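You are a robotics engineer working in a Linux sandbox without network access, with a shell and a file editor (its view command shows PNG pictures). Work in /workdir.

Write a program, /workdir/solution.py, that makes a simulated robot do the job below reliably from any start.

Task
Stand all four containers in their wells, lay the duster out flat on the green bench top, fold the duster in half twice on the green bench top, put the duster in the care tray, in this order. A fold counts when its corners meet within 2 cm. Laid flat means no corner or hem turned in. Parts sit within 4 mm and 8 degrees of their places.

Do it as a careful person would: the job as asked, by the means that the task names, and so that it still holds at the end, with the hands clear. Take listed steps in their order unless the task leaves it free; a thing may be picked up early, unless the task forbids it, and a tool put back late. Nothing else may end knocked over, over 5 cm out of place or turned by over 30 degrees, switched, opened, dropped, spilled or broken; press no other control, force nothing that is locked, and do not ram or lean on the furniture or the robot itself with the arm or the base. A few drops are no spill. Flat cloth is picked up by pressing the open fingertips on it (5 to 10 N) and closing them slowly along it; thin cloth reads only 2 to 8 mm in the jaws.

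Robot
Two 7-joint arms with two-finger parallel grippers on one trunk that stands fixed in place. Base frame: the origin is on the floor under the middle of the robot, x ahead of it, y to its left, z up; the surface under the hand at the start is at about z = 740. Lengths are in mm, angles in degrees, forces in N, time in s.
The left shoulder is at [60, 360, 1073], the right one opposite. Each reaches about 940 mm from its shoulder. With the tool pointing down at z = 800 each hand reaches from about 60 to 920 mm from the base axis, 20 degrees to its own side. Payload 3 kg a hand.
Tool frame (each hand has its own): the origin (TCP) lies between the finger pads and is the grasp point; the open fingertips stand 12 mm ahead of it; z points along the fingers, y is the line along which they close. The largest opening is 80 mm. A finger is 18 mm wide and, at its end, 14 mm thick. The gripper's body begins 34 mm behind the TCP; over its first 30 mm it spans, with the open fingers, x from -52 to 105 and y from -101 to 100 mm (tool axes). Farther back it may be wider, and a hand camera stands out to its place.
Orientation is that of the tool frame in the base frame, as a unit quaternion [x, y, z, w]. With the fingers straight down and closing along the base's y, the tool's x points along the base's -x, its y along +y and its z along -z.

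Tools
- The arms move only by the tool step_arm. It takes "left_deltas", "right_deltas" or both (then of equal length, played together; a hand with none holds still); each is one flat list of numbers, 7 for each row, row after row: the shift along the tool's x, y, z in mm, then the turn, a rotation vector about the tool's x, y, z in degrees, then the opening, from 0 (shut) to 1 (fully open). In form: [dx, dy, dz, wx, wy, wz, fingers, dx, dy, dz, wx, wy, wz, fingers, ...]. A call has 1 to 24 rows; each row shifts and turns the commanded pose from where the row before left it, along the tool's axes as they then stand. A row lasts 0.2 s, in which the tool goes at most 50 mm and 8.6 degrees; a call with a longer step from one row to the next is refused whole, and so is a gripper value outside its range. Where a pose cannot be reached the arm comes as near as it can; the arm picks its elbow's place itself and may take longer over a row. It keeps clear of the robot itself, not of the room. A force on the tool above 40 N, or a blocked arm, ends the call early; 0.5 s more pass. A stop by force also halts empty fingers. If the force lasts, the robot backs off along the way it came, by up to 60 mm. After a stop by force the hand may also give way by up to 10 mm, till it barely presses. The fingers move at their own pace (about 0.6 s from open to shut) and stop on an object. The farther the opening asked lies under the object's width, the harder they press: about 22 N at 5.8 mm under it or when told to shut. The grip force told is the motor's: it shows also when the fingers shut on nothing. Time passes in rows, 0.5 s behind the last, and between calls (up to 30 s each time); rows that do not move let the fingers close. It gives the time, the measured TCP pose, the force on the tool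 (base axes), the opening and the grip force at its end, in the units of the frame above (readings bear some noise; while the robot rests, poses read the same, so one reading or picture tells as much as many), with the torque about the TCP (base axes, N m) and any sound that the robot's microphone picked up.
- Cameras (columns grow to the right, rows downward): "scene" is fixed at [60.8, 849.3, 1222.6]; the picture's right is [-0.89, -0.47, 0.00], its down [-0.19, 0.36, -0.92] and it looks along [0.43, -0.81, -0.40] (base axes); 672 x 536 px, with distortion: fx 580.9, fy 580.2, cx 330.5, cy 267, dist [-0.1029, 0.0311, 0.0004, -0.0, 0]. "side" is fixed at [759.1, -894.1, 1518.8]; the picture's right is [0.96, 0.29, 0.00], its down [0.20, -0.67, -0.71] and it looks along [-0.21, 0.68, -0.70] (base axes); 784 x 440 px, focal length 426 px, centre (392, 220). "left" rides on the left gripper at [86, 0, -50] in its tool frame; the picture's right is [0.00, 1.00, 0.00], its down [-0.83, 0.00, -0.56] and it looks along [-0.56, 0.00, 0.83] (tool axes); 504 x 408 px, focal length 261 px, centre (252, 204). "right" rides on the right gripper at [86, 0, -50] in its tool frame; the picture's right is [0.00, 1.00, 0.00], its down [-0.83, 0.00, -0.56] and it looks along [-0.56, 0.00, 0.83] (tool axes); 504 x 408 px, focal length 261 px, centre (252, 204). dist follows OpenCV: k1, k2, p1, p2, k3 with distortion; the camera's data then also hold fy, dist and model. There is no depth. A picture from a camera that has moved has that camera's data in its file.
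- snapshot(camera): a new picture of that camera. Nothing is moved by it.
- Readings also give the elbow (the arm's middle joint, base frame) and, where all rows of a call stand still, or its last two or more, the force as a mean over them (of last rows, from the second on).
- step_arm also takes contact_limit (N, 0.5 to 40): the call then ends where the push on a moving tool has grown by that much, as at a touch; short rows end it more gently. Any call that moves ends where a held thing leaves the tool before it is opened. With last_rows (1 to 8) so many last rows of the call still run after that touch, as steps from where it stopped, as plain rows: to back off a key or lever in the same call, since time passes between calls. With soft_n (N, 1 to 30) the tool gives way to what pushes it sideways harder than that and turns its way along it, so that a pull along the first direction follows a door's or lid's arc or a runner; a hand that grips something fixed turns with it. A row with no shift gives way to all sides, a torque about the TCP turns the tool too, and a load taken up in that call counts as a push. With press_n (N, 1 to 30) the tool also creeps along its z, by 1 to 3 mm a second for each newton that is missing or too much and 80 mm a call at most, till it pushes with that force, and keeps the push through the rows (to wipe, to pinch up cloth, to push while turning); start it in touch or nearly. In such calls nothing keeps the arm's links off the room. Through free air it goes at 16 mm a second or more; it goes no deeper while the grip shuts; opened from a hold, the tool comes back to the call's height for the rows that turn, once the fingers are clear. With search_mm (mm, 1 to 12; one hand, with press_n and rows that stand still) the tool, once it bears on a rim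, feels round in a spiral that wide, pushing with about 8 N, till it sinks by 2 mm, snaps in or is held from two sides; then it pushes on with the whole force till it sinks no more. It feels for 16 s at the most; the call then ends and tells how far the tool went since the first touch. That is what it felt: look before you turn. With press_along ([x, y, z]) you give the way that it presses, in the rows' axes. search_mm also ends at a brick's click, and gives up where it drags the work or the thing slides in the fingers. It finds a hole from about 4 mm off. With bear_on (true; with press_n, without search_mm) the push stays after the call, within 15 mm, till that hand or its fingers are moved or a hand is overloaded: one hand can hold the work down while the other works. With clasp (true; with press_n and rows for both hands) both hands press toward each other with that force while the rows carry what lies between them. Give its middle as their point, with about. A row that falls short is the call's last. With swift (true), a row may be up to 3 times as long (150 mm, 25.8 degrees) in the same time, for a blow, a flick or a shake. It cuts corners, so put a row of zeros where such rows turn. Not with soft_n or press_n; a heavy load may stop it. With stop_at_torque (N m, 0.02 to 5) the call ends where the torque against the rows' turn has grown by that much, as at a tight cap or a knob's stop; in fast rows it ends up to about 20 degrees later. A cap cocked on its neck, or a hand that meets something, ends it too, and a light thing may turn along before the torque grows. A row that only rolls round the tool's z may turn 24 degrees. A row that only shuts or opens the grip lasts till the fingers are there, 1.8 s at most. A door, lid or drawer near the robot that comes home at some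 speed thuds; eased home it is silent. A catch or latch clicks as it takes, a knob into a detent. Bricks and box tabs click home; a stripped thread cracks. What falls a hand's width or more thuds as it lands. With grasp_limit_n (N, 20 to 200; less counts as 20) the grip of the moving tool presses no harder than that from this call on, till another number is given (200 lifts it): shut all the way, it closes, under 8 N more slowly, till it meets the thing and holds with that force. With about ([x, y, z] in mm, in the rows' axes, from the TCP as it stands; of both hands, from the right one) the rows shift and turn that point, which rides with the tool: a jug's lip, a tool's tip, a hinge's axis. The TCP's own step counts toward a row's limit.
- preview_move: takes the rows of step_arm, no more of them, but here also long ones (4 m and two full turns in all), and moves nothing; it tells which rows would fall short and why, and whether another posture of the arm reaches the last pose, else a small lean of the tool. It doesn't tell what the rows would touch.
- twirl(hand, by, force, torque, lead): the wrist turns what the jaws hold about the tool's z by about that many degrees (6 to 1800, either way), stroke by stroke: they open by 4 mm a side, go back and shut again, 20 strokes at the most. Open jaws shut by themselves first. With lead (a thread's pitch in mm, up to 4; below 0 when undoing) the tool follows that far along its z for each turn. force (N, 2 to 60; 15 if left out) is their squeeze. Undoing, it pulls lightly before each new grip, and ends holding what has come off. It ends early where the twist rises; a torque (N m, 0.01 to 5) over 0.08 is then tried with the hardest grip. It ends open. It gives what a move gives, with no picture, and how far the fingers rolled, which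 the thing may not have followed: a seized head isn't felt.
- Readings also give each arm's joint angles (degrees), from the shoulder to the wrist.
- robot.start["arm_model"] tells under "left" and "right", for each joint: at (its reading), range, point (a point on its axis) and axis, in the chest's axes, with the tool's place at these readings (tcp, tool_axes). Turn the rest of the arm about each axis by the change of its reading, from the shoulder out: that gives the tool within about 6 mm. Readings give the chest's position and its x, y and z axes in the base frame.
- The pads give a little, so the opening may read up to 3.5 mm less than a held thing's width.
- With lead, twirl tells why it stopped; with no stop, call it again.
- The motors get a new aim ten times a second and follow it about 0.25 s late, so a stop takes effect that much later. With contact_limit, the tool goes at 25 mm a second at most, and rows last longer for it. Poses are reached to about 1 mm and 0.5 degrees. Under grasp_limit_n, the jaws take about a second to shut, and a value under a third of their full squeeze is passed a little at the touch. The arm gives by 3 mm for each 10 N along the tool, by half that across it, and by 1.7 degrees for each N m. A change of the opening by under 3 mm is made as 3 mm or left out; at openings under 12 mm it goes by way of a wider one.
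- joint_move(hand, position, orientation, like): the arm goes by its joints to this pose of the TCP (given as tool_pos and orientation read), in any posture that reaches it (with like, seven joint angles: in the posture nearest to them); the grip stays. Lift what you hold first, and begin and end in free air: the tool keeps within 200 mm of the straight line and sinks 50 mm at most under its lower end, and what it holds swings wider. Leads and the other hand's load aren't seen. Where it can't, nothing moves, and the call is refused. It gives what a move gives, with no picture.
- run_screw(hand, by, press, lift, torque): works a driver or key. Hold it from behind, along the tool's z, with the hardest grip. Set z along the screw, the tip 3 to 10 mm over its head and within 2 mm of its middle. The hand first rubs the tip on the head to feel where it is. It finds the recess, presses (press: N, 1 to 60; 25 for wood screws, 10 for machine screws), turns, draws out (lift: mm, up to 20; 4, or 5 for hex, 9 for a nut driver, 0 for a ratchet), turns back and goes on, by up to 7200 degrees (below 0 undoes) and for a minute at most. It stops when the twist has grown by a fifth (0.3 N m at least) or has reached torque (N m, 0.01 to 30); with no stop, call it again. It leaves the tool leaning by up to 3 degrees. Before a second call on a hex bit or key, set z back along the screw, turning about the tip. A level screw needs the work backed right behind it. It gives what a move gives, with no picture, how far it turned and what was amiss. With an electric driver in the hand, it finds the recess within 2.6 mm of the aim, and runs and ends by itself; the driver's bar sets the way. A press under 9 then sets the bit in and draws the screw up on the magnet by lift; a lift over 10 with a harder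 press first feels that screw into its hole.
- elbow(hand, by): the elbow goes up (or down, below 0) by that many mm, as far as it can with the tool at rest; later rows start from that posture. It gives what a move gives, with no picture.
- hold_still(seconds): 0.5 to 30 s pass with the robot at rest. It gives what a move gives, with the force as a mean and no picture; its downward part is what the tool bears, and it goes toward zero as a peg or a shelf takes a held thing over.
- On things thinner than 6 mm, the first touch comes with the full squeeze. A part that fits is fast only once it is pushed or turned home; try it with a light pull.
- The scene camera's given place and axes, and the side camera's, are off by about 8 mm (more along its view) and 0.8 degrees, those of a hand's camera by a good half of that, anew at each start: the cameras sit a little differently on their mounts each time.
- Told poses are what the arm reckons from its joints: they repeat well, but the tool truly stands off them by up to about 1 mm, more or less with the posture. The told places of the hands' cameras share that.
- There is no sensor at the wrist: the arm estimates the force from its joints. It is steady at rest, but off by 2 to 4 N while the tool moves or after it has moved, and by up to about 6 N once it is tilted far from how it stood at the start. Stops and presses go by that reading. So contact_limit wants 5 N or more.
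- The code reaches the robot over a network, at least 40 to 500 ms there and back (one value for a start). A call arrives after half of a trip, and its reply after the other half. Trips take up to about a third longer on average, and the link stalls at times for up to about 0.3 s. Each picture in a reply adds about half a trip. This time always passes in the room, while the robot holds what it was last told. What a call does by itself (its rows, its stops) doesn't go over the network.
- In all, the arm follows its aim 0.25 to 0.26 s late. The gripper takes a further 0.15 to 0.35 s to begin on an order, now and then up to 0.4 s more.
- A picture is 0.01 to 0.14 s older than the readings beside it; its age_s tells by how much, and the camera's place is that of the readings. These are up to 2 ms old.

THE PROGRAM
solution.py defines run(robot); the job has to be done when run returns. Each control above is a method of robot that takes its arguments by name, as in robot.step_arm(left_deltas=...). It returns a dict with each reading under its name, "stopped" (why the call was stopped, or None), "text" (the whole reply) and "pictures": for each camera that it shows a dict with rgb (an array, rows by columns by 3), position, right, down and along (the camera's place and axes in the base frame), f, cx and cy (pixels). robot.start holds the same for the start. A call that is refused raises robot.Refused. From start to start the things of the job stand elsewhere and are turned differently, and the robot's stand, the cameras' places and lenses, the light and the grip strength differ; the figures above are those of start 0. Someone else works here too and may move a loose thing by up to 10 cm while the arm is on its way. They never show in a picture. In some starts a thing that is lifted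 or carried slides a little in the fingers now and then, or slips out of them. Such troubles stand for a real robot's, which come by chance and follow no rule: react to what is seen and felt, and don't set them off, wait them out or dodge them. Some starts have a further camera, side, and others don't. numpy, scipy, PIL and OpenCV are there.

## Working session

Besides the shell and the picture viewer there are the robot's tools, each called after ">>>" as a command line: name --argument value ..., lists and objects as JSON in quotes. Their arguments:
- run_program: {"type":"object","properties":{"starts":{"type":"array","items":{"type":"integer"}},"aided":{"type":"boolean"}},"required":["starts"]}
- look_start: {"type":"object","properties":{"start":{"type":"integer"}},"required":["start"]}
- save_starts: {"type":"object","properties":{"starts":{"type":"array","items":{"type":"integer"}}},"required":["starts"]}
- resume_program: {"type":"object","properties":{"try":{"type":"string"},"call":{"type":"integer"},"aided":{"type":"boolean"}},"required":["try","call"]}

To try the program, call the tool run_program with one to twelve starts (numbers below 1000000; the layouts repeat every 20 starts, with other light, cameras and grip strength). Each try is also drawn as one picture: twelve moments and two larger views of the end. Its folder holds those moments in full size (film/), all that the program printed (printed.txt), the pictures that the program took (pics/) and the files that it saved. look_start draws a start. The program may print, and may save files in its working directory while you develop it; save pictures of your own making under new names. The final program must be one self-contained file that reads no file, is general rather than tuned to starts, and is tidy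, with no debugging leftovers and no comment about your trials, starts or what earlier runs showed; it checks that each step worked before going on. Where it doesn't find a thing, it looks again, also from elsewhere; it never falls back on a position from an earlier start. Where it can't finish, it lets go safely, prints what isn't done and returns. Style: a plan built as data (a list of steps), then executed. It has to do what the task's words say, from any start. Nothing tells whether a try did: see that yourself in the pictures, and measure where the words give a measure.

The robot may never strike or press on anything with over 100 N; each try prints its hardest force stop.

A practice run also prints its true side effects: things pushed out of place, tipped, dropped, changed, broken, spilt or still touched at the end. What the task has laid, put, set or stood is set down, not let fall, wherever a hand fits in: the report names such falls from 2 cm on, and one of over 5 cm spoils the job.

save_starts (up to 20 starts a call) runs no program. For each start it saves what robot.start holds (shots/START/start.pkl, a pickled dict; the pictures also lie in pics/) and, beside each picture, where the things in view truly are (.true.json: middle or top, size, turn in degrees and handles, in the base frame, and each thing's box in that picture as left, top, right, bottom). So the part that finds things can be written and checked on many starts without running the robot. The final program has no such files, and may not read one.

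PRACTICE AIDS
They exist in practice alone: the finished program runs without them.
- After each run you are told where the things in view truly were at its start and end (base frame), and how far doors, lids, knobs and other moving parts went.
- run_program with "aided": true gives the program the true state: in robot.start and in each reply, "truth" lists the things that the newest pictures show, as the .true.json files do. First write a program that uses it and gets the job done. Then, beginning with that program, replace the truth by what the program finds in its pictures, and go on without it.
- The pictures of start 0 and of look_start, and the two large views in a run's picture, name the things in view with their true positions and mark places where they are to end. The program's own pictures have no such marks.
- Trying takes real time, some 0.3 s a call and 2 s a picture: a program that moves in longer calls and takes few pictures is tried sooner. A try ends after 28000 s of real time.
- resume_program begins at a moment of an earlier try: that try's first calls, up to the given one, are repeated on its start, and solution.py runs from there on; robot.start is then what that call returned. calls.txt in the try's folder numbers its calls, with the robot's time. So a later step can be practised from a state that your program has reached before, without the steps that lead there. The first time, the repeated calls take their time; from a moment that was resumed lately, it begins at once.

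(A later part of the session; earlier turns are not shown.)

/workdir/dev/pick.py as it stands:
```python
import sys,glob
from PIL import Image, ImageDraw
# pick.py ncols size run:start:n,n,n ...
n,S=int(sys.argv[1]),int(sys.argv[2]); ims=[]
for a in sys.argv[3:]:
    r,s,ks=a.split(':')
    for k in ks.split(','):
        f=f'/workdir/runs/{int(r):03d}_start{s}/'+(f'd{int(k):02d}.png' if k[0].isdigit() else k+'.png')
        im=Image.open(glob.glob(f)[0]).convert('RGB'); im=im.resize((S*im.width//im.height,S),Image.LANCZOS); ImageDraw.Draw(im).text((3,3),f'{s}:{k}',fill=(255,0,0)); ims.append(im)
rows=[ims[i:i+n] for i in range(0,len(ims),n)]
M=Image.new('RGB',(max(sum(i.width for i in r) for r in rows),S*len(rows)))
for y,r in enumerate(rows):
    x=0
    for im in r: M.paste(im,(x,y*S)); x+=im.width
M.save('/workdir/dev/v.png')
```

```bash
cd /workdir; for s in 3 7 14; do echo "--- $s"; grep -E "hang|air|lay |setback|cloth" runs/074_start$s/log.txt | cut -c1-230 | head -40; done
```

```text
--- 3
  278 #146 cloth 1 flatten whole 1 area 0.21 L [108.4  80.2] W [228.9 237.7] ang -0.4 stray 26.7 blunt 32.8 hems 0 near [146.4 147.9] T (534,-47,1) (532,65,1) (566,-43,54) (541,-186,1) sides [112. 125. 155. 139.] max 251 open 0.2 
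  309 #158 hang left L 308 tip [  23.9  -67.2 -308.3] wid [[80, 168], [98, 186], [112, 200]] [[-11,-14,-220],[36,-57,-334],[-15,18,-243],[-9,-18,-48]]
  317 #161   air right True 1.9 [[-37,42,72],[7,4,-43],[-40,74,49],[-34,39,244]] q [  38   18  -29  122  103   89 -137]
  332 #170 hang right L 346 tip [ -52.9   49.6 -345.9] wid [[100, 194], [102, 210], [102, 224]] [[43,-23,-177],[6,-30,-31],[-21,0,-272],[-55,45,-361]]
  344 #177 hang right L 356 tip [  55.3   47.7 -355.9] wid [[84, 140], [94, 154], [92, 174]] [[-30,-39,-182],[-31,-6,-30],[2,23,-272],[54,46,-361]]
  355 #184 hang right L 358 tip [   7.8   71.9 -357.9] wid [[118, 166], [132, 188], [142, 208]] [[4,-50,-180],[-19,-24,-31],[-12,16,-273],[8,72,-363]]
  367 #191 hang right L 346 tip [  73.9    0.3 -346.2] wid [[90, 160], [88, 174], [88, 200]] [[-49,-14,-181],[-29,12,-30],[12,15,-272],[71,8,-362]]
  367 #191 == setback in 'lay the duster flat': no hem of the hanging duster could be taken
  389 #198 cloth 2 flatten whole 1 area 0.18 L [147.7 102.3] W [158.7 150.4] ang 15.8 stray 18.1 blunt 23.2 hems 0 near [198.1 196. ] T (543,-13,21) (538,38,34) (593,-4,1) (640,21,1) sides [ 53.  77.  53. 105.] max 109 open 0.18 t
  421 #210 hang left L 171 tip [  41.7   55.4 -170.9] wid [[126, 200], [124, 198], [124, 198]] [[44,63,-174],[-33,-8,-153],[22,57,-154],[13,-22,-17]]
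  428 #213   air right True 2.8 [[0,0,-19],[-69,-35,17],[0,11,-6],[-22,-74,136]] q [  76   19  -59  111  113   82 -120]
  444 #222 hang right L 235 tip [  68.3  -16.9 -234.7] wid [[72, 136], [78, 158], [90, 170]] [[1,-13,-12],[70,-31,-241],[0,4,-12],[-31,56,-88]]
  451 #225   air left True 2.0 [[-58,-10,206],[1,-12,-26],[-59,7,206],[-88,54,128]] q [  -4   18   24  111   96   71 -129]
  470 #235 hang left L 341 tip [ -40.3   44.3 -340.8] wid [[128, 216], [134, 220], [148, 238]] [[3,-24,-207],[0,12,-26],[9,-90,-243],[-33,34,-347]]
  489 #244 hang left L 343 tip [ -42.7  -34.4 -343. ] wid [[64, 136], [68, 170], [96, 194]] [[23,-1,-207],[-12,0,-26],[88,0,-243],[-36,-30,-347]]
  497 #247   air right True 1.9 [[38,79,76],[4,77,257],[102,73,39],[0,54,-65]] q [  48   12  -40  131  102   90 -139]
  501 #248 lay 1 span 359 [[76,-36,-99],[0,206,-11],[14,29,-234],[37,-212,-66]]
  520 #255 cloth 3 take_next_corner whole 0 area 0.77 L [247.4 305.3] W [326.  258.9] ang 37.8 stray 27.0 blunt 21.7 hems 1 near [324.9 122.8] T (685,3,1) (688,235,12) (466,54,1) (650,-185,1) sides [232. 287. 302. 191.] max 422 op
  539 #260 lay 1 span 258 [[74,-88,-125],[92,118,-20],[-106,-94,-24],[15,-242,-125]]
  570 #271 cloth 4 flatten whole 1 area 0.69 L [231.8 228.7] W [312. 287.] ang -8.2 stray 22.6 blunt 7.8 hems 1 near [ 73.9 122. ] T (464,212,1) (648,188,1) (620,-117,1) (424,-98,13) sides [186. 306. 197. 313.] max 364 open 0.71 t
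  594 #276 lay -1.0 span 283 [[15,156,-31],[88,146,-124],[69,-162,-131],[-36,-151,-26]]
  622 #286 cloth 5 flatten whole 1 area 0.98 L [311.1 316.9] W [309.6 315. ] ang 3.2 stray 3.0 blunt 3.6 hems 4 near [33.  10.4] T (350,184,1) (663,198,1) (682,-115,1) (378,-126,10) sides [313. 314. 304. 311.] max 447 open 0.99 to
  622 #286 == done: lay the duster flat
  624 #288 cloth 6 fold_in_half whole 1 area 0.98 L [311.1 316.8] W [309.8 315. ] ang 3.2 stray 2.7 blunt 3.6 hems 4 near [32.6 10.1] T (350,184,1) (663,198,1) (682,-115,1) (378,-126,10) sides [313. 314. 304. 311.] max 447 open 0.
  662 #300 cloth 7 see_strip whole 1 area 0.50 L [156.6 161.7] W [318.8 313.7] ang -0.2 stray 4.8 blunt 6.1 hems 2 near [76.2 74.1] T (417,191,3) (422,189,1) (422,-128,1) (424,-124,11) sides [  6. 317.  11. 315.] max 319 open 0.5 
  664 #302 cloth 8 see_strip whole 1 area 0.50 L [156.  161.6] W [318.5 314.1] ang -0.3 stray 4.9 blunt 5.8 hems 2 near [76.2 73.9] T (417,191,3) (422,189,1) (422,-128,1) (424,-124,11) sides [  6. 317.  11. 315.] max 319 open 0.5 
  693 #312 cloth 9 see_strip whole 1 area 0.50 L [316.2 318.4] W [157.4 159.7] ang 0.4 stray 3.6 blunt 6.0 hems 1 near [-16.7 -17.8] T (639,78,3) (637,73,1) (321,70,-6) (323,67,9) sides [  6. 316.  15. 316.] max 318 open 0.52 top 
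  714 #318 cloth 10 fold_again whole 0 area 0.26 L [103.2 226.9] W [242.  329.6] ang -10.7 stray 50.5 blunt 39.9 hems 0 near [189.  86.] T (632,62,3) (630,57,1) (535,70,96) (536,58,82) sides [  6. 135.  18. 124.] max 135 open 0.27
  714 #319 cloth 11 fold_again whole 0 area 0.28 L [170.8 157.6] W [188.5 152.8] ang -5.9 stray 28.4 blunt 9.9 hems 0 near [120.2 132.9] T (632,62,3) (630,57,1) (535,70,96) (536,58,81) sides [  6. 135.  19. 124.] max 135 open 0.27
  731 #326 cloth 12 see_packet whole 1 area 0.26 L [159.8 161.4] W [159.  160.7] ang -3.0 stray 3.2 blunt 5.3 hems 0 near [128.3 134.6] T (633,62,3) (631,58,1) (624,59,15) (626,47,4) sides [ 5. 16. 16. 17.] max 17 open 0.27 top 18
  738 #330 cloth 13 see_packet whole 1 area 0.26 L [159.7 161.5] W [159.2 160.3] ang -3.0 stray 2.7 blunt 4.4 hems 0 near [128.5 134.8] T (633,62,3) (631,58,1) (624,59,15) (626,47,4) sides [ 5. 16. 16. 17.] max 17 open 0.27 top 18
  754 #336 cloth 14 see_packet whole 1 area 0.26 L [158.3 160.4] W [161.2 160.2] ang -1.0 stray 2.6 blunt 5.4 hems 0 near [-21.5 -19. ] T (322,79,0) (326,78,-1) (324,70,14) (337,73,4) sides [ 4. 17. 17. 17.] max 17 open 0.27 top 1
  795 #350 cloth 15 see_packet whole 1 area 0.25 L [157.8 159.5] W [164.3 157.9] ang 4.7 stray 4.8 blunt 8.5 hems 0 near [84.7 71. ] T (429,-433,10) (431,-429,9) (436,-432,27) (438,-420,12) sides [ 5. 19. 19. 16.] max 19 open 0.26
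--- 7
  263 #167 cloth 1 flatten whole 1 area 0.26 L [133.  131.9] W [214.  212.6] ang -2.6 stray 23.8 blunt 27.7 hems 0 near [284.8 263.3] T (716,-11,1) (654,100,21) (659,-18,44) (776,-125,1) sides [129. 120. 164. 129.] max 257 open 0.
  291 #179 hang left L 240 tip [  40.6  -58.2 -240.2] wid [[76, 110], [74, 116], [84, 128]] [[-26,-76,-62],[-34,0,-3],[64,-77,-117],[44,-60,-244]]
  299 #182   air right True 2.6 [[-73,-18,141],[-75,51,219],[21,-23,100],[0,-8,-11]] q [  49   15  -40  118  104   89 -129]
  311 #191 hang right L 361 tip [   9.2    2.1 -360.6] wid [[66, 130], [72, 158], [74, 170]] [[-39,-38,-252],[4,0,-368],[92,21,-202],[0,-15,-2]]
  322 #198 hang right L 363 tip [   6.9   -7.4 -362.9] wid [[118, 206], [138, 210], [150, 208]] [[-36,34,-253],[4,-4,-370],[24,-91,-203],[-12,1,-3]]
  331 #205 hang right L 363 tip [   9.1   -3.1 -362.8] wid [[128, 212], [142, 212], [150, 216]] [[-49,-1,-252],[4,-2,-369],[76,-56,-202],[-10,-8,-2]]
  342 #212 hang right L 355 tip [   6.5  -20.7 -354.8] wid [[78, 172], [98, 190], [110, 210]] [[-8,47,-253],[2,-8,-370],[-33,-90,-202],[-9,7,-3]]
  342 #212 == setback in 'lay the duster flat': no hem of the hanging duster could be taken
  363 #220 cloth 2 flatten whole 0 area 0.14 L [113.8 123.8] W [139.4 104.4] ang -0.1 stray 18.6 blunt 22.9 hems 0 near [152.2 152.7] T (620,70,9) (557,-10,3) (522,-77,2) (506,-21,33) sides [102.  76.  66. 148.] max 177 open 0.18 
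  365 #222 cloth 3 flatten whole 1 area 0.18 L [166.7 128.9] W [149.7 114.7] ang -5.8 stray 23.3 blunt 27.3 hems 0 near [ 95.2 151.3] T (620,70,9) (557,-10,3) (522,-77,2) (506,-21,33) sides [102.  76.  66. 148.] max 177 open 0.18 
  388 #230 == setback in 'lay the duster flat': the hanging duster is not in sight
  410 #237 cloth 4 flatten whole 1 area 0.18 L [135.3 145.1] W [ 89.1 166.8] ang -40.3 stray 26.7 blunt 16.5 hems 0 near [127.6 169.9] T (577,31,1) (550,-21,13) (550,-49,13) (534,13,24) sides [60. 28. 65. 52.] max 85 open 0.18 top
  440 #249 hang left L 214 tip [  59.3   46.6 -214.4] wid [[108, 192], [104, 190], [108, 188]] [[38,6,-80],[-9,-14,-203],[63,46,-219],[-25,68,-125]]
  447 #252   air right True 1.9 [[-23,-41,117],[-67,-28,5],[0,6,-19],[-80,22,70]] q [  55   21  -38  107  111   81 -123]
  459 #261 hang right L 323 tip [  30.9   65.5 -323.4] wid [[104, 148], [106, 162], [108, 174]] [[30,100,-316],[-53,-34,-209],[0,-10,-17],[-7,-40,-239]]
  466 #264   air left True 2.6 [[-2,25,-18],[-85,-96,97],[-25,-77,289],[-26,-116,71]] q [   0   18   10  122   96   81 -140]
  484 #274 hang left L 331 tip [  49.8  -98.1 -330.8] wid [[64, 106], [64, 122], [66, 120]] [[-1,28,8],[-56,43,-166],[51,-101,-334],[39,-48,-242]]
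  492 #277   air right True 1.9 [[-49,121,320],[-103,136,146],[0,-15,-19],[-9,45,72]] q [ 124  -54 -104  120   59   46 -132]
  505 #286 hang right L 334 tip [  57.7   12.4 -333.9] wid [[80, 148], [78, 148], [78, 142]] [[58,22,-369],[-6,-32,-223],[0,-24,0],[10,-14,-250]]
  511 #289   air left True 2.2 [[0,-14,-51],[-56,-52,94],[-45,-46,317],[-41,-38,68]] q [   3   23   13  116   98   76 -140]
  530 #300 hang left L 348 tip [ -19.8  -66.8 -348. ] wid [[64, 116], [74, 126], [80, 134]] [[1,30,-44],[33,14,-175],[-19,-66,-352],[28,0,-177]]
  541 #307 hang left L 352 tip [  59.   -20.7 -352.3] wid [[70, 130], [76, 152], [80, 168]] [[-30,-1,-43],[-20,27,-177],[62,-23,-355],[-12,17,-196]]
  551 #314 hang left L 353 tip [  32.7  -52.3 -352.7] wid [[108, 168], [118, 196], [128, 216]] [[-24,21,-41],[0,37,-177],[34,-54,-356],[0,26,-197]]
  570 #323 hang left L 333 tip [  53.7    6.4 -333. ] wid [[60, 166], [56, 174], [56, 182]] [[-25,-18,-43],[-26,18,-177],[62,16,-356],[-17,-10,-199]]
  577 #326   air right True 1.9 [[-48,43,210],[-57,76,77],[37,74,-103],[-44,52,54]] q [  45   14  -36  122  102   89 -133]
  581 #327 lay 1 span 342 [[5,218,-10],[-33,-44,-79],[-2,-220,-115],[-8,69,-201]]
  600 #334 cloth 5 take_next_corner whole 0 area 0.49 L [124.  226.8] W [340.4 303. ] ang 23.0 stray 22.0 blunt 30.4 hems 1 near [317.9 168.6] T (738,252,10) (685,-4,14) (701,-185,1) (561,94,8) sides [261. 182. 312. 237.] max 439 
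  600 #334 == setback in 'lay the duster flat': no second corner lies free
  618 #342 cloth 6 flatten whole 1 area 0.54 L [189.1 278.2] W [153.4 490.6] ang 5.3 stray 67.4 blunt 54.1 hems 1 near [229.2 215.5] T (756,252,2) (684,-4,11) (701,-185,1) (561,94,8) sides [266. 182. 312. 251.] max 440 open 0.55 t
  648 #353 hang right L 349 tip [  -1.2   36.7 -349.2] wid [[54, 106], [56, 124], [68, 138]] [[0,36,-357],[-4,-42,-173],[-9,22,-44],[9,77,-254]]
  654 #356   air left True 1.9 [[-2,22,-19],[6,-72,157],[-5,-14,288],[21,45,79]] q [  14   18    1  125  101   82 -144]
  668 #365 hang left L 369 tip [ -24.   -79.7 -368.8] wid [[60, 104], [60, 112], [72, 114]] [[-5,18,13],[15,-13,-217],[-29,-75,-378],[98,25,-240]]
  678 #372 hang left L 377 tip [  82.9  -16.2 -376.8] wid [[70, 122], [74, 144], [82, 174]] [[-19,-4,14],[16,16,-219],[85,-18,-379],[-42,82,-244]]
  689 #379 hang left L 376 tip [  47.1  -69.2 -376.3] wid [[74, 120], [72, 128], [78, 128]] [[-18,9,14],[25,1,-220],[48,-70,-380],[12,93,-244]]
  700 #386 hang left L 360 tip [  74.1   44.8 -360.4] wid [[70, 156], [68, 198], [80, 202]] [[-13,-16,14],[3,18,-221],[78,38,-382],[-79,44,-245]]
  700 #386 == setback in 'lay the duster flat': no hem of the hanging duster could be taken
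  722 #394 cloth 7 flatten whole 1 area 0.23 L [162.  139.7] W [115.2 213. ] ang 2.9 stray 31.7 blunt 31.7 hems 0 near [128.7 120. ] T (525,35,21) (615,-10,1) (618,61,1) (502,26,1) sides [103.  71. 121.  32.] max 121 open 0.23 top
--- 14
  175 #114 == setback in 'stand the polish pot in its well': stopped in row 12 (right hand): the held thing left the tool; the commanded pose is now the measured one
  323 #197 cloth 1 flatten whole 1 area 0.22 L [192.6 192.2] W [127.9 138.4] ang 38.1 stray 18.6 blunt 25.0 hems 0 near [159.7 115.3] T (586,-29,1) (628,96,9) (540,-14,14) (547,-117,1) sides [132. 141. 104.  96.] max 228 open 0.22
  355 #209 hang left L 292 tip [  47.7  -59.2 -292.1] wid [[94, 132], [96, 148], [98, 174]] [[12,-44,-267],[49,-63,-304],[-4,17,-184],[-4,-14,-75]]
  361 #212   air right True 2.0 [[-31,23,7],[1,15,-31],[-52,83,90],[-48,49,199]] q [  14   17   -3  118   98   83 -135]
  372 #221 hang right L 346 tip [ -18.1   62.4 -346.3] wid [[132, 172], [146, 190], [154, 204]] [[18,-71,-180],[0,-15,-32],[-58,2,-264],[-16,62,-351]]
  382 #228 hang right L 334 tip [  66.2    8.  -333.7] wid [[86, 166], [78, 204], [80, 220]] [[-69,-18,-183],[-15,0,-32],[-5,60,-264],[62,14,-352]]
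  391 #235 hang right L 348 tip [  48.7   43.8 -348. ] wid [[80, 124], [84, 152], [102, 182]] [[-44,-44,-194],[-11,-10,-33],[-44,45,-264],[48,43,-352]]
  401 #242 hang right L 345 tip [  47.2  -40.5 -345.4] wid [[120, 204], [130, 210], [132, 210]] [[-48,40,-200],[-14,6,-33],[25,56,-266],[45,-42,-354]]
  401 #242 == setback in 'lay the duster flat': no hem of the hanging duster could be taken
  420 #249 cloth 2 flatten whole 1 area 0.22 L [154.3 121.2] W [177.7 155. ] ang 9.0 stray 18.5 blunt 27.0 hems 0 near [156.7 163.9] T (551,58,1) (536,14,23) (588,59,1) (614,-41,1) sides [ 51.  72. 103. 117.] max 117 open 0.22 top
  449 #262 hang left L 260 tip [ -37.5  -65.1 -260. ] wid [[98, 142], [94, 156], [90, 166]] [[-29,-58,-131],[13,39,-179],[-41,-68,-269],[33,-17,-244]]
  456 #265   air right True 2.5 [[1,4,113],[46,100,65],[-1,8,-27],[61,39,-1]] q [  22    3   -9  132   99   81 -136]
  467 #274 hang right L 357 tip [  64.9   55.9 -357.1] wid [[74, 108], [72, 116], [70, 124]] [[66,54,-364],[-40,50,-240],[0,-15,-23],[68,26,-208]]
  478 #281 hang right L 362 tip [  75.1  -43.7 -361.5] wid [[90, 182], [92, 192], [96, 200]] [[75,-45,-367],[42,37,-242],[-14,1,-22],[45,-62,-210]]
  487 #288 hang right L 362 tip [  86.9   12.6 -362.5] wid [[76, 140], [86, 150], [92, 160]] [[88,12,-367],[8,57,-242],[-12,-9,-23],[74,-20,-211]]
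  497 #295 hang right L 363 tip [  44.1  -76.8 -363.4] wid [[82, 154], [82, 158], [80, 164]] [[43,-79,-370],[60,8,-243],[-11,8,-23],[6,-77,-214]]
  497 #295 == setback in 'lay the duster flat': no hem of the hanging duster could be taken
  518 #303 cloth 3 flatten whole 1 area 0.21 L [207.3 130.2] W [121.4 150.9] ang 2.9 stray 24.0 blunt 27.8 hems 0 near [105.2 112.7] T (603,-84,1) (594,32,14) (555,23,22) (528,-53,1) sides [117.  41.  83.  81.] max 119 open 0.21 t
  545 #315 hang left L 229 tip [ -32.3  -81.9 -229.1] wid [[124, 176], [132, 200], [134, 218]] [[24,-23,-142],[-31,-84,-238],[85,-44,-106],[-3,-19,-34]]
  551 #318   air right True 2.0 [[61,49,71],[1,-11,-19],[112,27,105],[29,55,179]] q [  27   -1  -16  132   98   81 -132]
  562 #327 hang right L 358 tip [   7.4   69.2 -358.4] wid [[148, 174], [164, 196], [172, 212]] [[30,-3,-266],[0,-22,-5],[-28,-31,-218],[6,59,-364]]
  574 #334 hang right L 361 tip [  70.8   -6.3 -360.7] wid [[68, 160], [82, 186], [98, 206]] [[-6,-38,-265],[-22,0,-5],[-22,25,-222],[58,-6,-365]]
  583 #341 hang right L 364 tip [  54.7   38.3 -363.7] wid [[112, 158], [118, 168], [116, 174]] [[26,-34,-264],[-16,-14,-4],[-46,-4,-220],[44,36,-368]]
  592 #348 hang right L 365 tip [  60.8  -29.6 -365.3] wid [[68, 166], [76, 194], [90, 210]] [[-22,-41,-266],[-16,11,-5],[-17,38,-224],[50,-28,-369]]
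  592 #348 == setback in 'lay the duster flat': no hem of the hanging duster could be taken
  612 #355 cloth 4 flatten whole 1 area 0.19 L [120.3 116.5] W [173.  152.6] ang -39.2 stray 14.9 blunt 15.4 hems 0 near [ 93.3 209.9] T (551,-37,1) (485,-36,1) (571,15,3) (628,-31,5) sides [ 66. 100.  73.  77.] max 143 open 0.2 t
  645 #367 hang left L 218 tip [ -17.7    6.9 -218.1] wid [[132, 200], [134, 206], [132, 204]] [[-29,30,-102],[62,-8,-201],[-10,10,-222],[28,-36,-109]]
  655 #370   air right True 2.8 [[-4,14,98],[86,-21,0],[1,-8,-16],[51,-52,91]] q [  41    3  -20  126  104   74 -131]
  667 #379 hang right L 366 tip [  -0.7    1.  -365.8] wid [[78, 158], [88, 152], [100, 148]] [[-2,0,-371],[30,38,-265],[0,-18,-4],[12,-50,-200]]
  677 #386 hang right L 362 tip [  -0.5    5.4 -361.8] wid [[82, 172], [84, 186], [84, 186]] [[-1,7,-372],[31,-33,-266],[-19,-1,-4],[-53,-3,-204]]
  686 #393 hang right L 360 tip [  -0.4    4.2 -360.4] wid [[52, 134], [50, 142], [50, 166]] [[-4,7,-373],[46,-7,-266],[-14,-12,-4],[-34,-38,-204]]
  694 #397   air left False 79.5 [[-27,-82,-93],[22,-96,13],[-37,-102,276],[-59,-126,76]] q [ -12   14    6  124   85   93 -137]
  698 #400   air left True 2.0 [[-37,-58,-83],[12,-68,23],[-46,-74,286],[-70,-94,85]] q [  -2   18   14  120   95   80 -138]
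  702 #401 lay 1 span 349 [[-1,239,-89],[19,-23,-252],[1,-190,9],[-32,40,-109]]
  718 #408 cloth 5 take_next_corner whole 0 area 0.57 L [257.5 164.6] W [348.2 280.3] ang -23.9 stray 25.4 blunt 33.7 hems 1 near [144.  297.4] T (676,257,1) (535,-22,3) (738,-160,28) (642,59,26) sides [313. 247. 239. 202.] max 42
  718 #408 == setback in 'lay the duster flat': no second corner lies free
  735 #415 cloth 6 flatten whole 1 area 0.62 L [301.6 214. ] W [372.3 277.8] ang -27.2 stray 32.2 blunt 65.5 hems 1 near [146.5 312.2] T (677,257,1) (534,-21,3) (788,-162,1) (643,59,26) sides [313. 291. 266. 202.] max 433 open 0.6
  754 #420 lay -1.0 span 277 [[69,140,-34],[-77,-136,-33],[107,-180,-133],[25,-40,-122]]
```

```bash
cd /workdir; ls runs/074_start3 | head -80 | tr '\n' ' '; python3 dev/pick.py 6 260 74:3:s173,s175,s177,s180,s182,s184,s187,s189,s191,s166,s168,s170 74:14:s224,s226,s228,s277,s279,s281
```

```text
calls.txt d01.png d02.png d03.png d04.png d05.png d06.png d07.png d08.png d09.png d10.png d11.png d12.png d13.png d14.png d15.png film film.png log.txt o01.pkl o02.pkl o03.pkl o04.pkl o05.pkl o06.pkl o07.pkl o08.pkl o09.pkl o10.pkl o11.pkl o12.pkl o13.pkl o14.pkl o15.pkl pics printed.txt s002.pkl s002.png s003.pkl s003.png s005.pkl s005.png s006.pkl s006.png s008.pkl s008.png s009.pkl s009.png s011.pkl s011.png s012.pkl s012.png s014.pkl s014.png s015.pkl s015.png s017.pkl s017.png s018.pkl s018.png s021.pkl s021.png s022.pkl s022.png s024.pkl s024.png s025.pkl s025.png s028.pkl s028.png s030.pkl s030.png s034.pkl s034.png s042.pkl s042.png s044.pkl s044.png s047.pkl s047.png 
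```

View /workdir/dev/v.png

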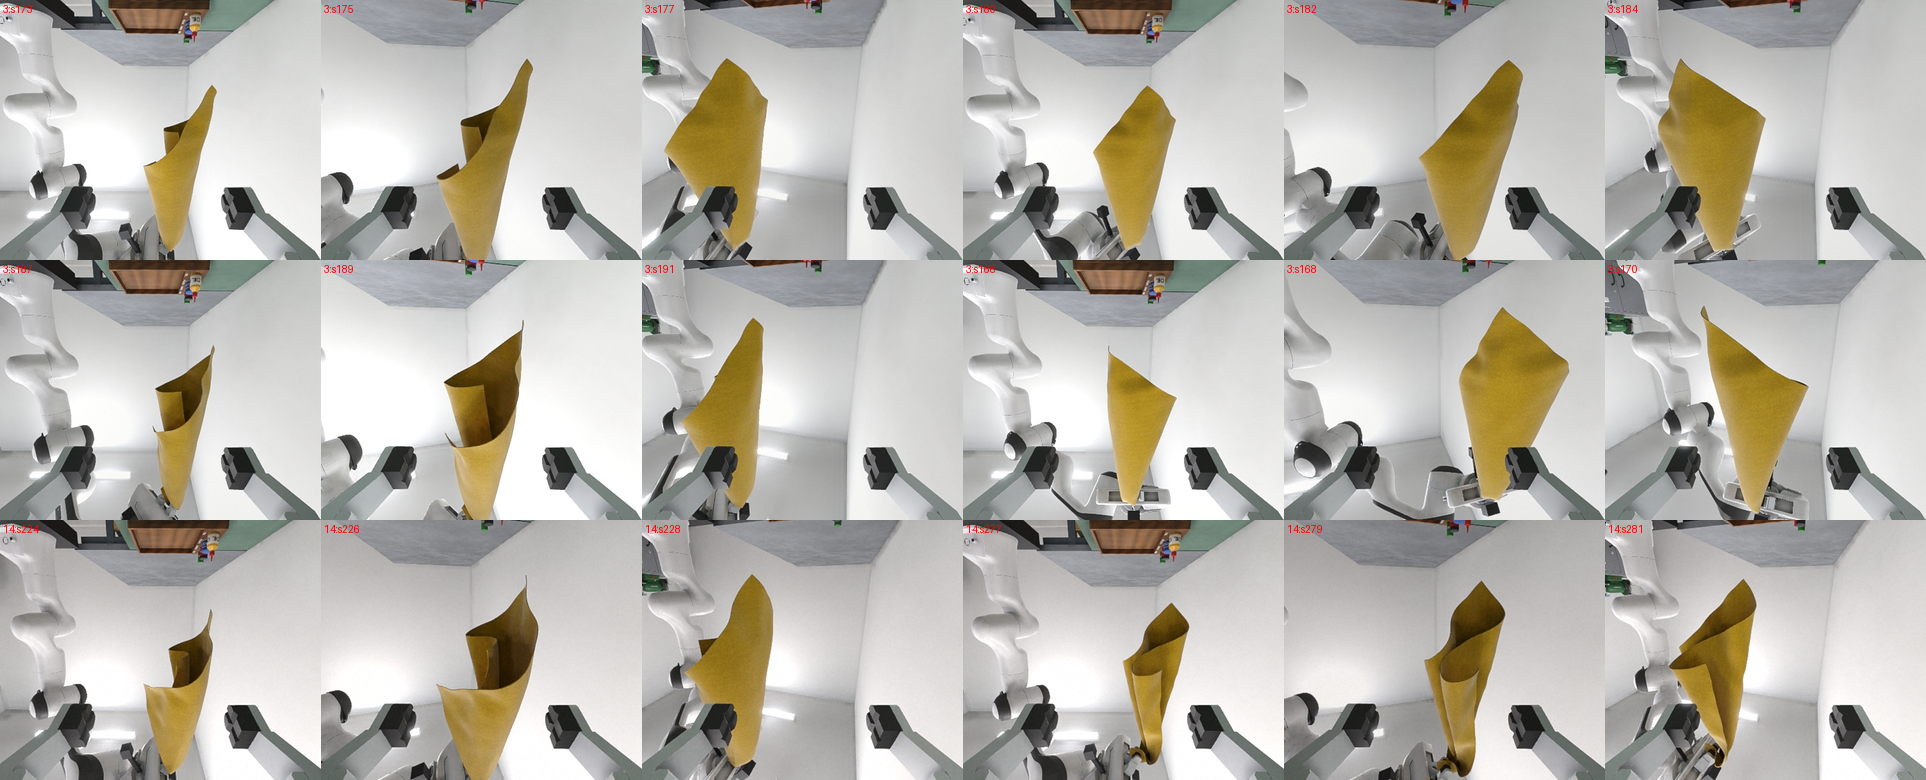

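```bash
cd /workdir; grep -H "cloth .* trail" runs/07[01]_start*/log.txt runs/06[89]_start*/log.txt | sed -E 's/runs\/0([0-9]+)_start([0-9]+).*cloth ([0-9]+) trail.*area ([0-9.]+).*max ([0-9]+).*/\1:\2:\3 \4 \5/' | awk '$3>405' | tr '\n' ';'; grep -n "def trail" -A48 dev/src_071/h_duster.py
```

```text
55:def trail(job, hand):
56-    """Let the duster hang from one hand and draw it out along the bench, so that its lowest corner trails."""
57-    side, x = SIDE[hand], job.front + 120
58-    y = side * max(360 - np.sqrt(735 ** 2 - (x - 60) ** 2), -250, job.middle_y(60, -np.inf) if hand == "left" else -250)
59-    end = np.array([x + 60, min(y + side * 450, job.end - 40)])
60-    near_tray = job.tray.distance(end) < 70
61-    if job.tray.distance(end) < 130:
62-        end[0] = min(end[0], job.well(CONTAINERS[-1])[0] - 145)
63-    rotation, start = attitude(-90 * side), job.place(hand)
64-    job.go(hand, Pose(at(start, 950)), leaning(hand, Pose(at([x, (start[1] + y) / 2], 1130), rotation)),
65-           leaning(hand, Pose(at([x, y], 1165), rotation)), step=35, rest=2, slack=60)
66-    keep_hold(job, [hand])
67-    way = [[x + 5, y + side * 30, 1130], at(end - [10, side * 70], 808 if near_tray else 800), at(end, 800 if near_tray else 785)]
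68-    job.go(hand, *(leaning(hand, Pose(np.array(place), rotation)) for place in way), step=25, slack=20)
69-    keep_hold(job, [hand])
70-    job.duster_at = end - [40, side * 200]
71-    return Cloth(job.look(OTHER[hand], end - [40, side * 310]))
72-
73-
74-def lay(job, way):
75-    """Hang the duster between the hands and draw it over the bench, away from the robot (way 1) or toward it (-1)."""
76-    span = norm(job.place("left") - job.place("right")) - 3
77-    hem = np.array([job.front + (30 if way < 0 else CLOTH_SIDE + np.interp(job.front, (400, 490), (50, 28))), job.middle_y(260)])
78-
79-    def stations(*stops):
80-        return [abreast(hem - [way * behind, 0], span, BENCH_Z + height) for behind, height in stops]
81-
82-    job.rise(HANDS, 100)
83-    move_abreast(job, stations((370, 295)), step=30, rest=3, slack=40)
84-    keep_hold(job, HANDS)
85-    move_abreast(job, stations((345, 270), (140, 65), (105, 45)), step=22, rest=1)
86-    move_abreast(job, stations((107, 32), (115, 18)), step=5, rest=1)
87-    job.duster_at = hem - [way * CLOTH_SIDE / 2, 0]
88-
89-
90-def smooth_off(job, way):
91-    """Pull the held hem out along the bench, and stroke the pinched ridges flat while letting go."""
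92-    for force, rows, slide, openings in ((5, 8, (3, 7), (0, 0)), (6, 11, (2, 8), (0, 72))):
93-        shares = np.interp(range(rows), slide, (0, 1))
94-        job.play({hand: [replace(job.pose(hand).shifted([way * 40 * share, 0, 0]), opening=np.interp(share, (0, 1), openings))
95-                         for share in shares] for hand in HANDS}, press_n=force)
96-    release(job, HANDS)
97-
98-
99-def slide(job, start, end, grips, z, force):
100-    """Slide the duster under open fingertips from one (middle, angle) to another; grips: hand -> (offset, yaw) on it."""
101-    def pose(hand, share):
102-        middle, angle = (old + (new - old) * share for old, new in zip(start, end))
103-        offset, yaw = grips[hand]
```

```bash
cd /workdir; grep -H "cloth .* trail" runs/0[67]?_start*/log.txt | sed -E 's/runs\/0([0-9]+)_start([0-9]+).*cloth ([0-9]+) trail.*area ([0-9.]+).*max ([0-9]+).*/\1:\2:\3 \4 \5/' | awk '$3>375 {print $1}' | tail -24 > dev/l.txt; cat dev/l.txt | tr '\n' ' '; python3 dev/mark.py 8 230 $(cat dev/l.txt)
```

```text
66:2:9 66:2:12 66:2:14 66:2:20 66:4:5 66:4:8 66:4:9 66:4:11 66:4:17 66:6:7 66:8:4 66:8:8 66:8:17 66:8:19 71:10:14 71:2:5 71:3:46 71:3:58 71:4:14 71:6:50 71:6:51 71:8:10 71:8:33 71:9:32 
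```

View /workdir/dev/v.png

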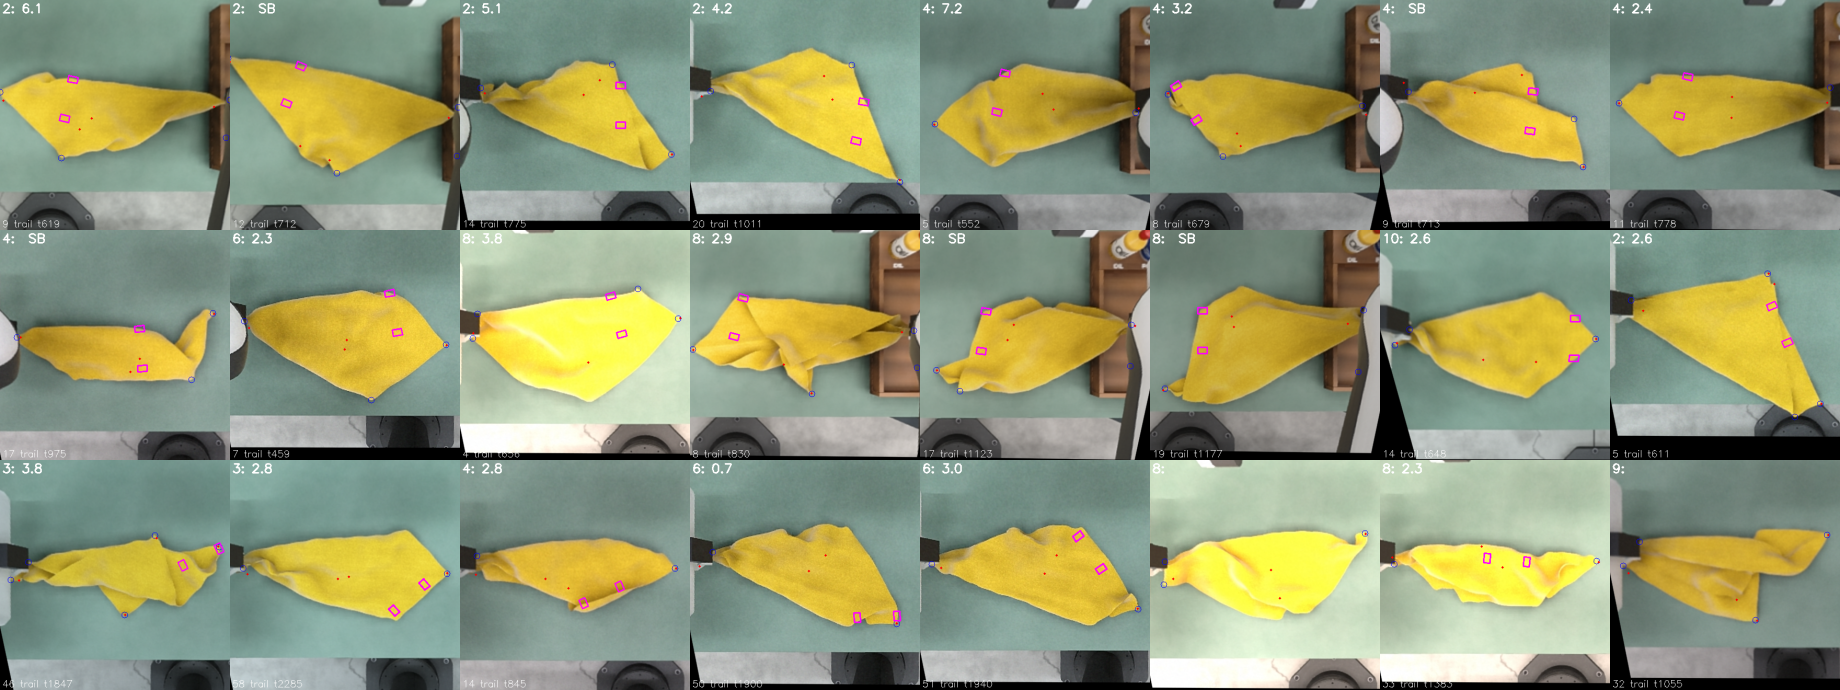

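```bash
cd /workdir; grep -B3 "hanging duster is not" runs/074_start*/log.txt | cut -c1-200; for s in 7 9 11 12; do n=$(grep "hanging duster is not" runs/074_start$s/log.txt | sed -E 's/.*#([0-9]+).*/\1/'); echo -n "74:$s:s$((n-4)),s$((n-2)),s$n "; done > dev/l.txt; python3 dev/pick.py 6 260 $(cat dev/l.txt)
```

```text
runs/074_start11/log.txt-  434 #220 cloth 4 flatten whole 1 area 0.15 L [141.  102.6] W [146.6 121.7] ang -24.9 stray 11.1 blunt 14.2 hems 0 near [219.3 284.7] T (596,24,54) (558,5,7) (512,-32,3) (562
runs/074_start11/log.txt-  438 #221 pinch {'left': ([545.0, 72.0], -135)}
runs/074_start11/log.txt-  449 #225   pinched [6.7]
runs/074_start11/log.txt:  457 #228 == setback in 'lay the duster flat': the hanging duster is not in sight
--
runs/074_start12/log.txt-  485 #261 cloth 4 flatten whole 1 area 0.13 L [152.8 117.7] W [103.1 107.1] ang -20.7 stray 18.2 blunt 19.6 hems 0 near [224.3 288.4] T (607,-22,41) (587,-17,3) (667,-66,1) (
runs/074_start12/log.txt-  490 #262 pinch {'left': ([647.0, -7.0], -121)}
runs/074_start12/log.txt-  504 #266   pinched [4.9]
runs/074_start12/log.txt:  512 #269 == setback in 'lay the duster flat': the hanging duster is not in sight
--
runs/074_start7/log.txt-  365 #222 cloth 3 flatten whole 1 area 0.18 L [166.7 128.9] W [149.7 114.7] ang -5.8 stray 23.3 blunt 27.3 hems 0 near [ 95.2 151.3] T (620,70,9) (557,-10,3) (522,-77,2) (506,
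runs/074_start7/log.txt-  369 #223 pinch {'left': ([533.0, -8.0], -51)}
runs/074_start7/log.txt-  380 #227   pinched [9.0]
runs/074_start7/log.txt:  388 #230 == setback in 'lay the duster flat': the hanging duster is not in sight
--
runs/074_start9/log.txt-  328 #195 cloth 2 flatten whole 1 area 0.22 L [126.4 165.4] W [149.2 164.9] ang -22.7 stray 20.2 blunt 31.1 hems 0 near [166.7 219.8] T (599,20,1) (565,26,40) (506,-16,1) (643
runs/074_start9/log.txt-  332 #196 pinch {'left': ([665.0, 73.0], -134)}
runs/074_start9/log.txt-  349 #200   pinched [2.3]
runs/074_start9/log.txt:  358 #203 == setback in 'lay the duster flat': the hanging duster is not in sightTraceback (most recent call last):
  File "/workdir/dev/pick.py", line 9, in <module>
    im=Image.open(glob.glob(f)[0]).convert('RGB'); im=im.resize((S*im.width//im.height,S),Image.LANCZOS); ImageDraw.Draw(im).text((3,3),f'{s}:{k}',fill=(255,0,0)); ims.append(im)
                  ~~~~~~~~~~~~^^^
IndexError: list index out of range
```

View /workdir/dev/v.png

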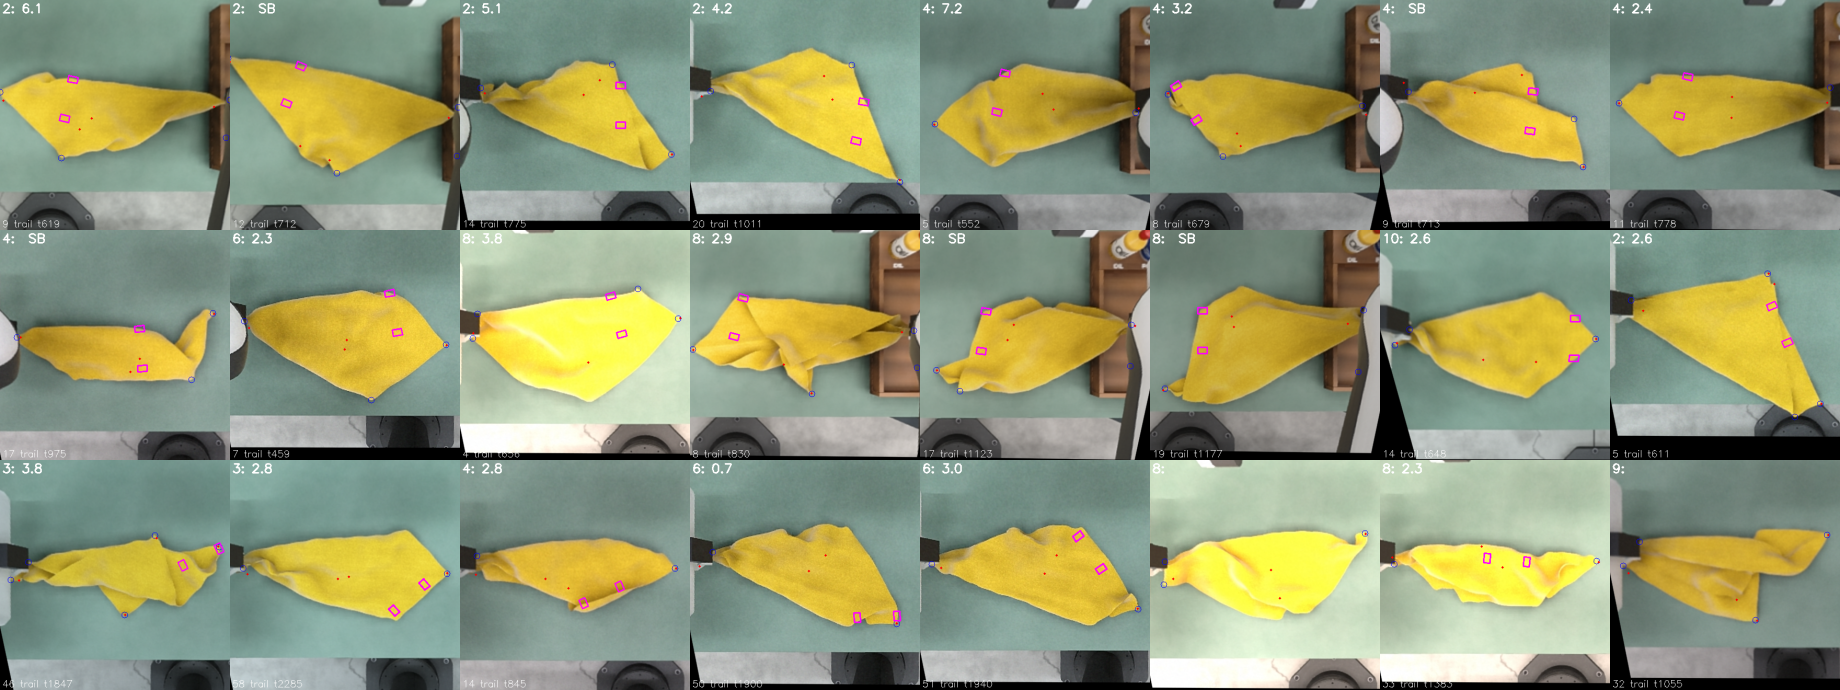

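```bash
cd /workdir; python3 dev/pick.py 4 300 74:7:s230 74:9:s203 74:11:s228 74:12:s269; grep -A3 "hanging duster is not" runs/074_start{7,9}/log.txt | cut -c1-250
```

```text
runs/074_start7/log.txt:  388 #230 == setback in 'lay the duster flat': the hanging duster is not in sight
runs/074_start7/log.txt-  410 #237 cloth 4 flatten whole 1 area 0.18 L [135.3 145.1] W [ 89.1 166.8] ang -40.3 stray 26.7 blunt 16.5 hems 0 near [127.6 169.9] T (577,31,1) (550,-21,13) (550,-49,13) (534,13,24) sides [60. 28. 65. 52.] max 85 open 0.18
runs/074_start7/log.txt-  414 #238 pinch {'left': ([636.0, -46.0], 148)}
runs/074_start7/log.txt-  427 #242   pinched [3.8]
--
runs/074_start9/log.txt:  358 #203 == setback in 'lay the duster flat': the hanging duster is not in sight
runs/074_start9/log.txt-  376 #210 cloth 3 flatten whole 1 area 0.21 L [131.8 109.2] W [172.4 202.5] ang -34.0 stray 25.0 blunt 23.9 hems 0 near [149.7 269.4] T (600,-53,2) (617,-43,1) (605,-53,3) (576,-39,1) sides [20. 16. 32. 28.] max 41 open 0.2 t
runs/074_start9/log.txt-  380 #211 pinch {'left': ([540.0, -98.0], 21)}
runs/074_start9/log.txt-  393 #215   pinched [5.1]
```

View /workdir/dev/v.png

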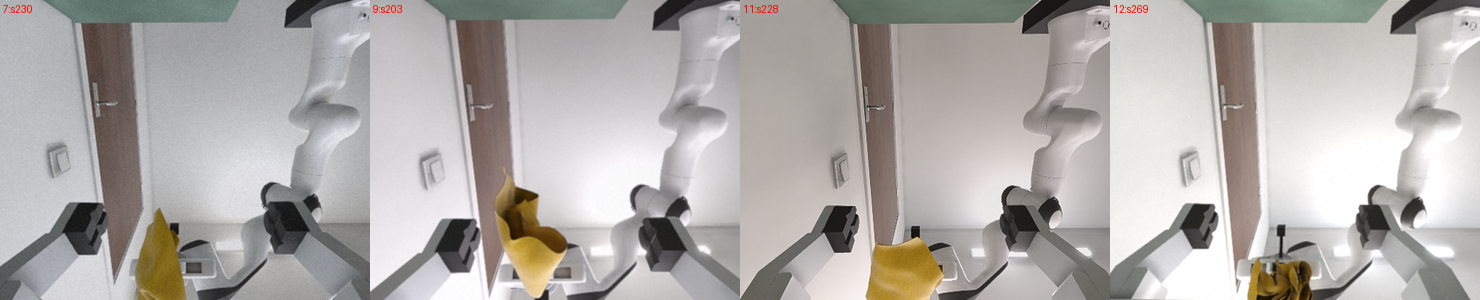

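```bash
cd /workdir; for s in 6 9; do grep -E "cloth .*area 0.9" runs/074_start$s/log.txt | cut -c12-250; done; python3 dev/mark.py 6 310 74:6:5-10 74:9:5-10 74:9:11 74:10:4,5 74:3:4,5 74:14:6
```

```text
cloth 8 flatten whole 1 area 0.97 L [304.5 314.8] W [313.3 313.5] ang 3.7 stray 5.4 blunt 7.7 hems 2 near [67.3 43.4] T (657,-118,1) (359,-136,8) (338,178,6) (640,196,1) sides [299. 315. 303. 314.] max 435 open 0.99 top 15
cloth 9 flatten whole 1 area 0.96 L [314.7 298.3] W [305.3 319.1] ang 1.4 stray 12.7 blunt 6.7 hems 2 near [13.5 18.9] T (617,-121,1) (300,-121,7) (300,183,3) (602,195,1) sides [317. 304. 302. 316.] max 439 open 0.97 top 18
cloth 10 flatten whole 1 area 0.99 L [316.3 311.4] W [314.1 315.7] ang 0.1 stray 13.3 blunt 17.6 hems 2 near [41.  40.8] T (645,-126,1) (332,-123,7) (335,193,5) (623,169,1) sides [313. 316. 289. 296.] max 445 open 1.0 top 8
cloth 6 flatten whole 1 area 0.97 L [319.1 311.1] W [308.6 310.1] ang -5.1 stray 13.4 blunt 17.3 hems 2 near [11.9 37.8] T (384,153,1) (359,-153,12) (665,-188,1) (664,105,1) sides [307. 308. 293. 284.] max 442 open 0.98 top 12
cloth 7 flatten whole 1 area 0.97 L [312.8 312.5] W [314.5 308.4] ang 4.3 stray 13.0 blunt 16.9 hems 2 near [40.   8.9] T (349,153,1) (385,-157,11) (689,-142,1) (641,144,1) sides [312. 305. 290. 292.] max 450 open 0.99 top 13
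cloth 8 flatten whole 1 area 0.98 L [316.5 314.7] W [312.1 311.3] ang 1.0 stray 13.8 blunt 17.8 hems 2 near [35.  24.9] T (368,153,1) (380,-157,12) (689,-159,1) (658,132,1) sides [310. 309. 293. 291.] max 448 open 1.0 top 12
cloth 9 flatten whole 1 area 0.99 L [319.3 311. ] W [316.4 313.3] ang -6.1 stray 13.9 blunt 17.7 hems 2 near [ 9.3 44.8] T (387,162,1) (354,-150,12) (664,-186,1) (670,109,1) sides [314. 312. 295. 288.] max 445 open 1.0 top 12
cloth 10 flatten whole 1 area 0.99 L [316.3 316.4] W [316.  310.6] ang 2.4 stray 12.9 blunt 18.1 hems 2 near [40.8 23.1] T (363,156,1) (386,-157,11) (694,-148,1) (657,142,1) sides [314. 308. 292. 294.] max 449 open 1.0 top 12
cloth 11 flatten whole 1 area 0.99 L [318.2 315.4] W [313.7 313.5] ang 0.9 stray 12.9 blunt 17.9 hems 2 near [26.5 18.5] T (359,156,1) (369,-154,11) (682,-157,1) (652,135,1) sides [310. 313. 294. 294.] max 450 open 1.0 top 12
```

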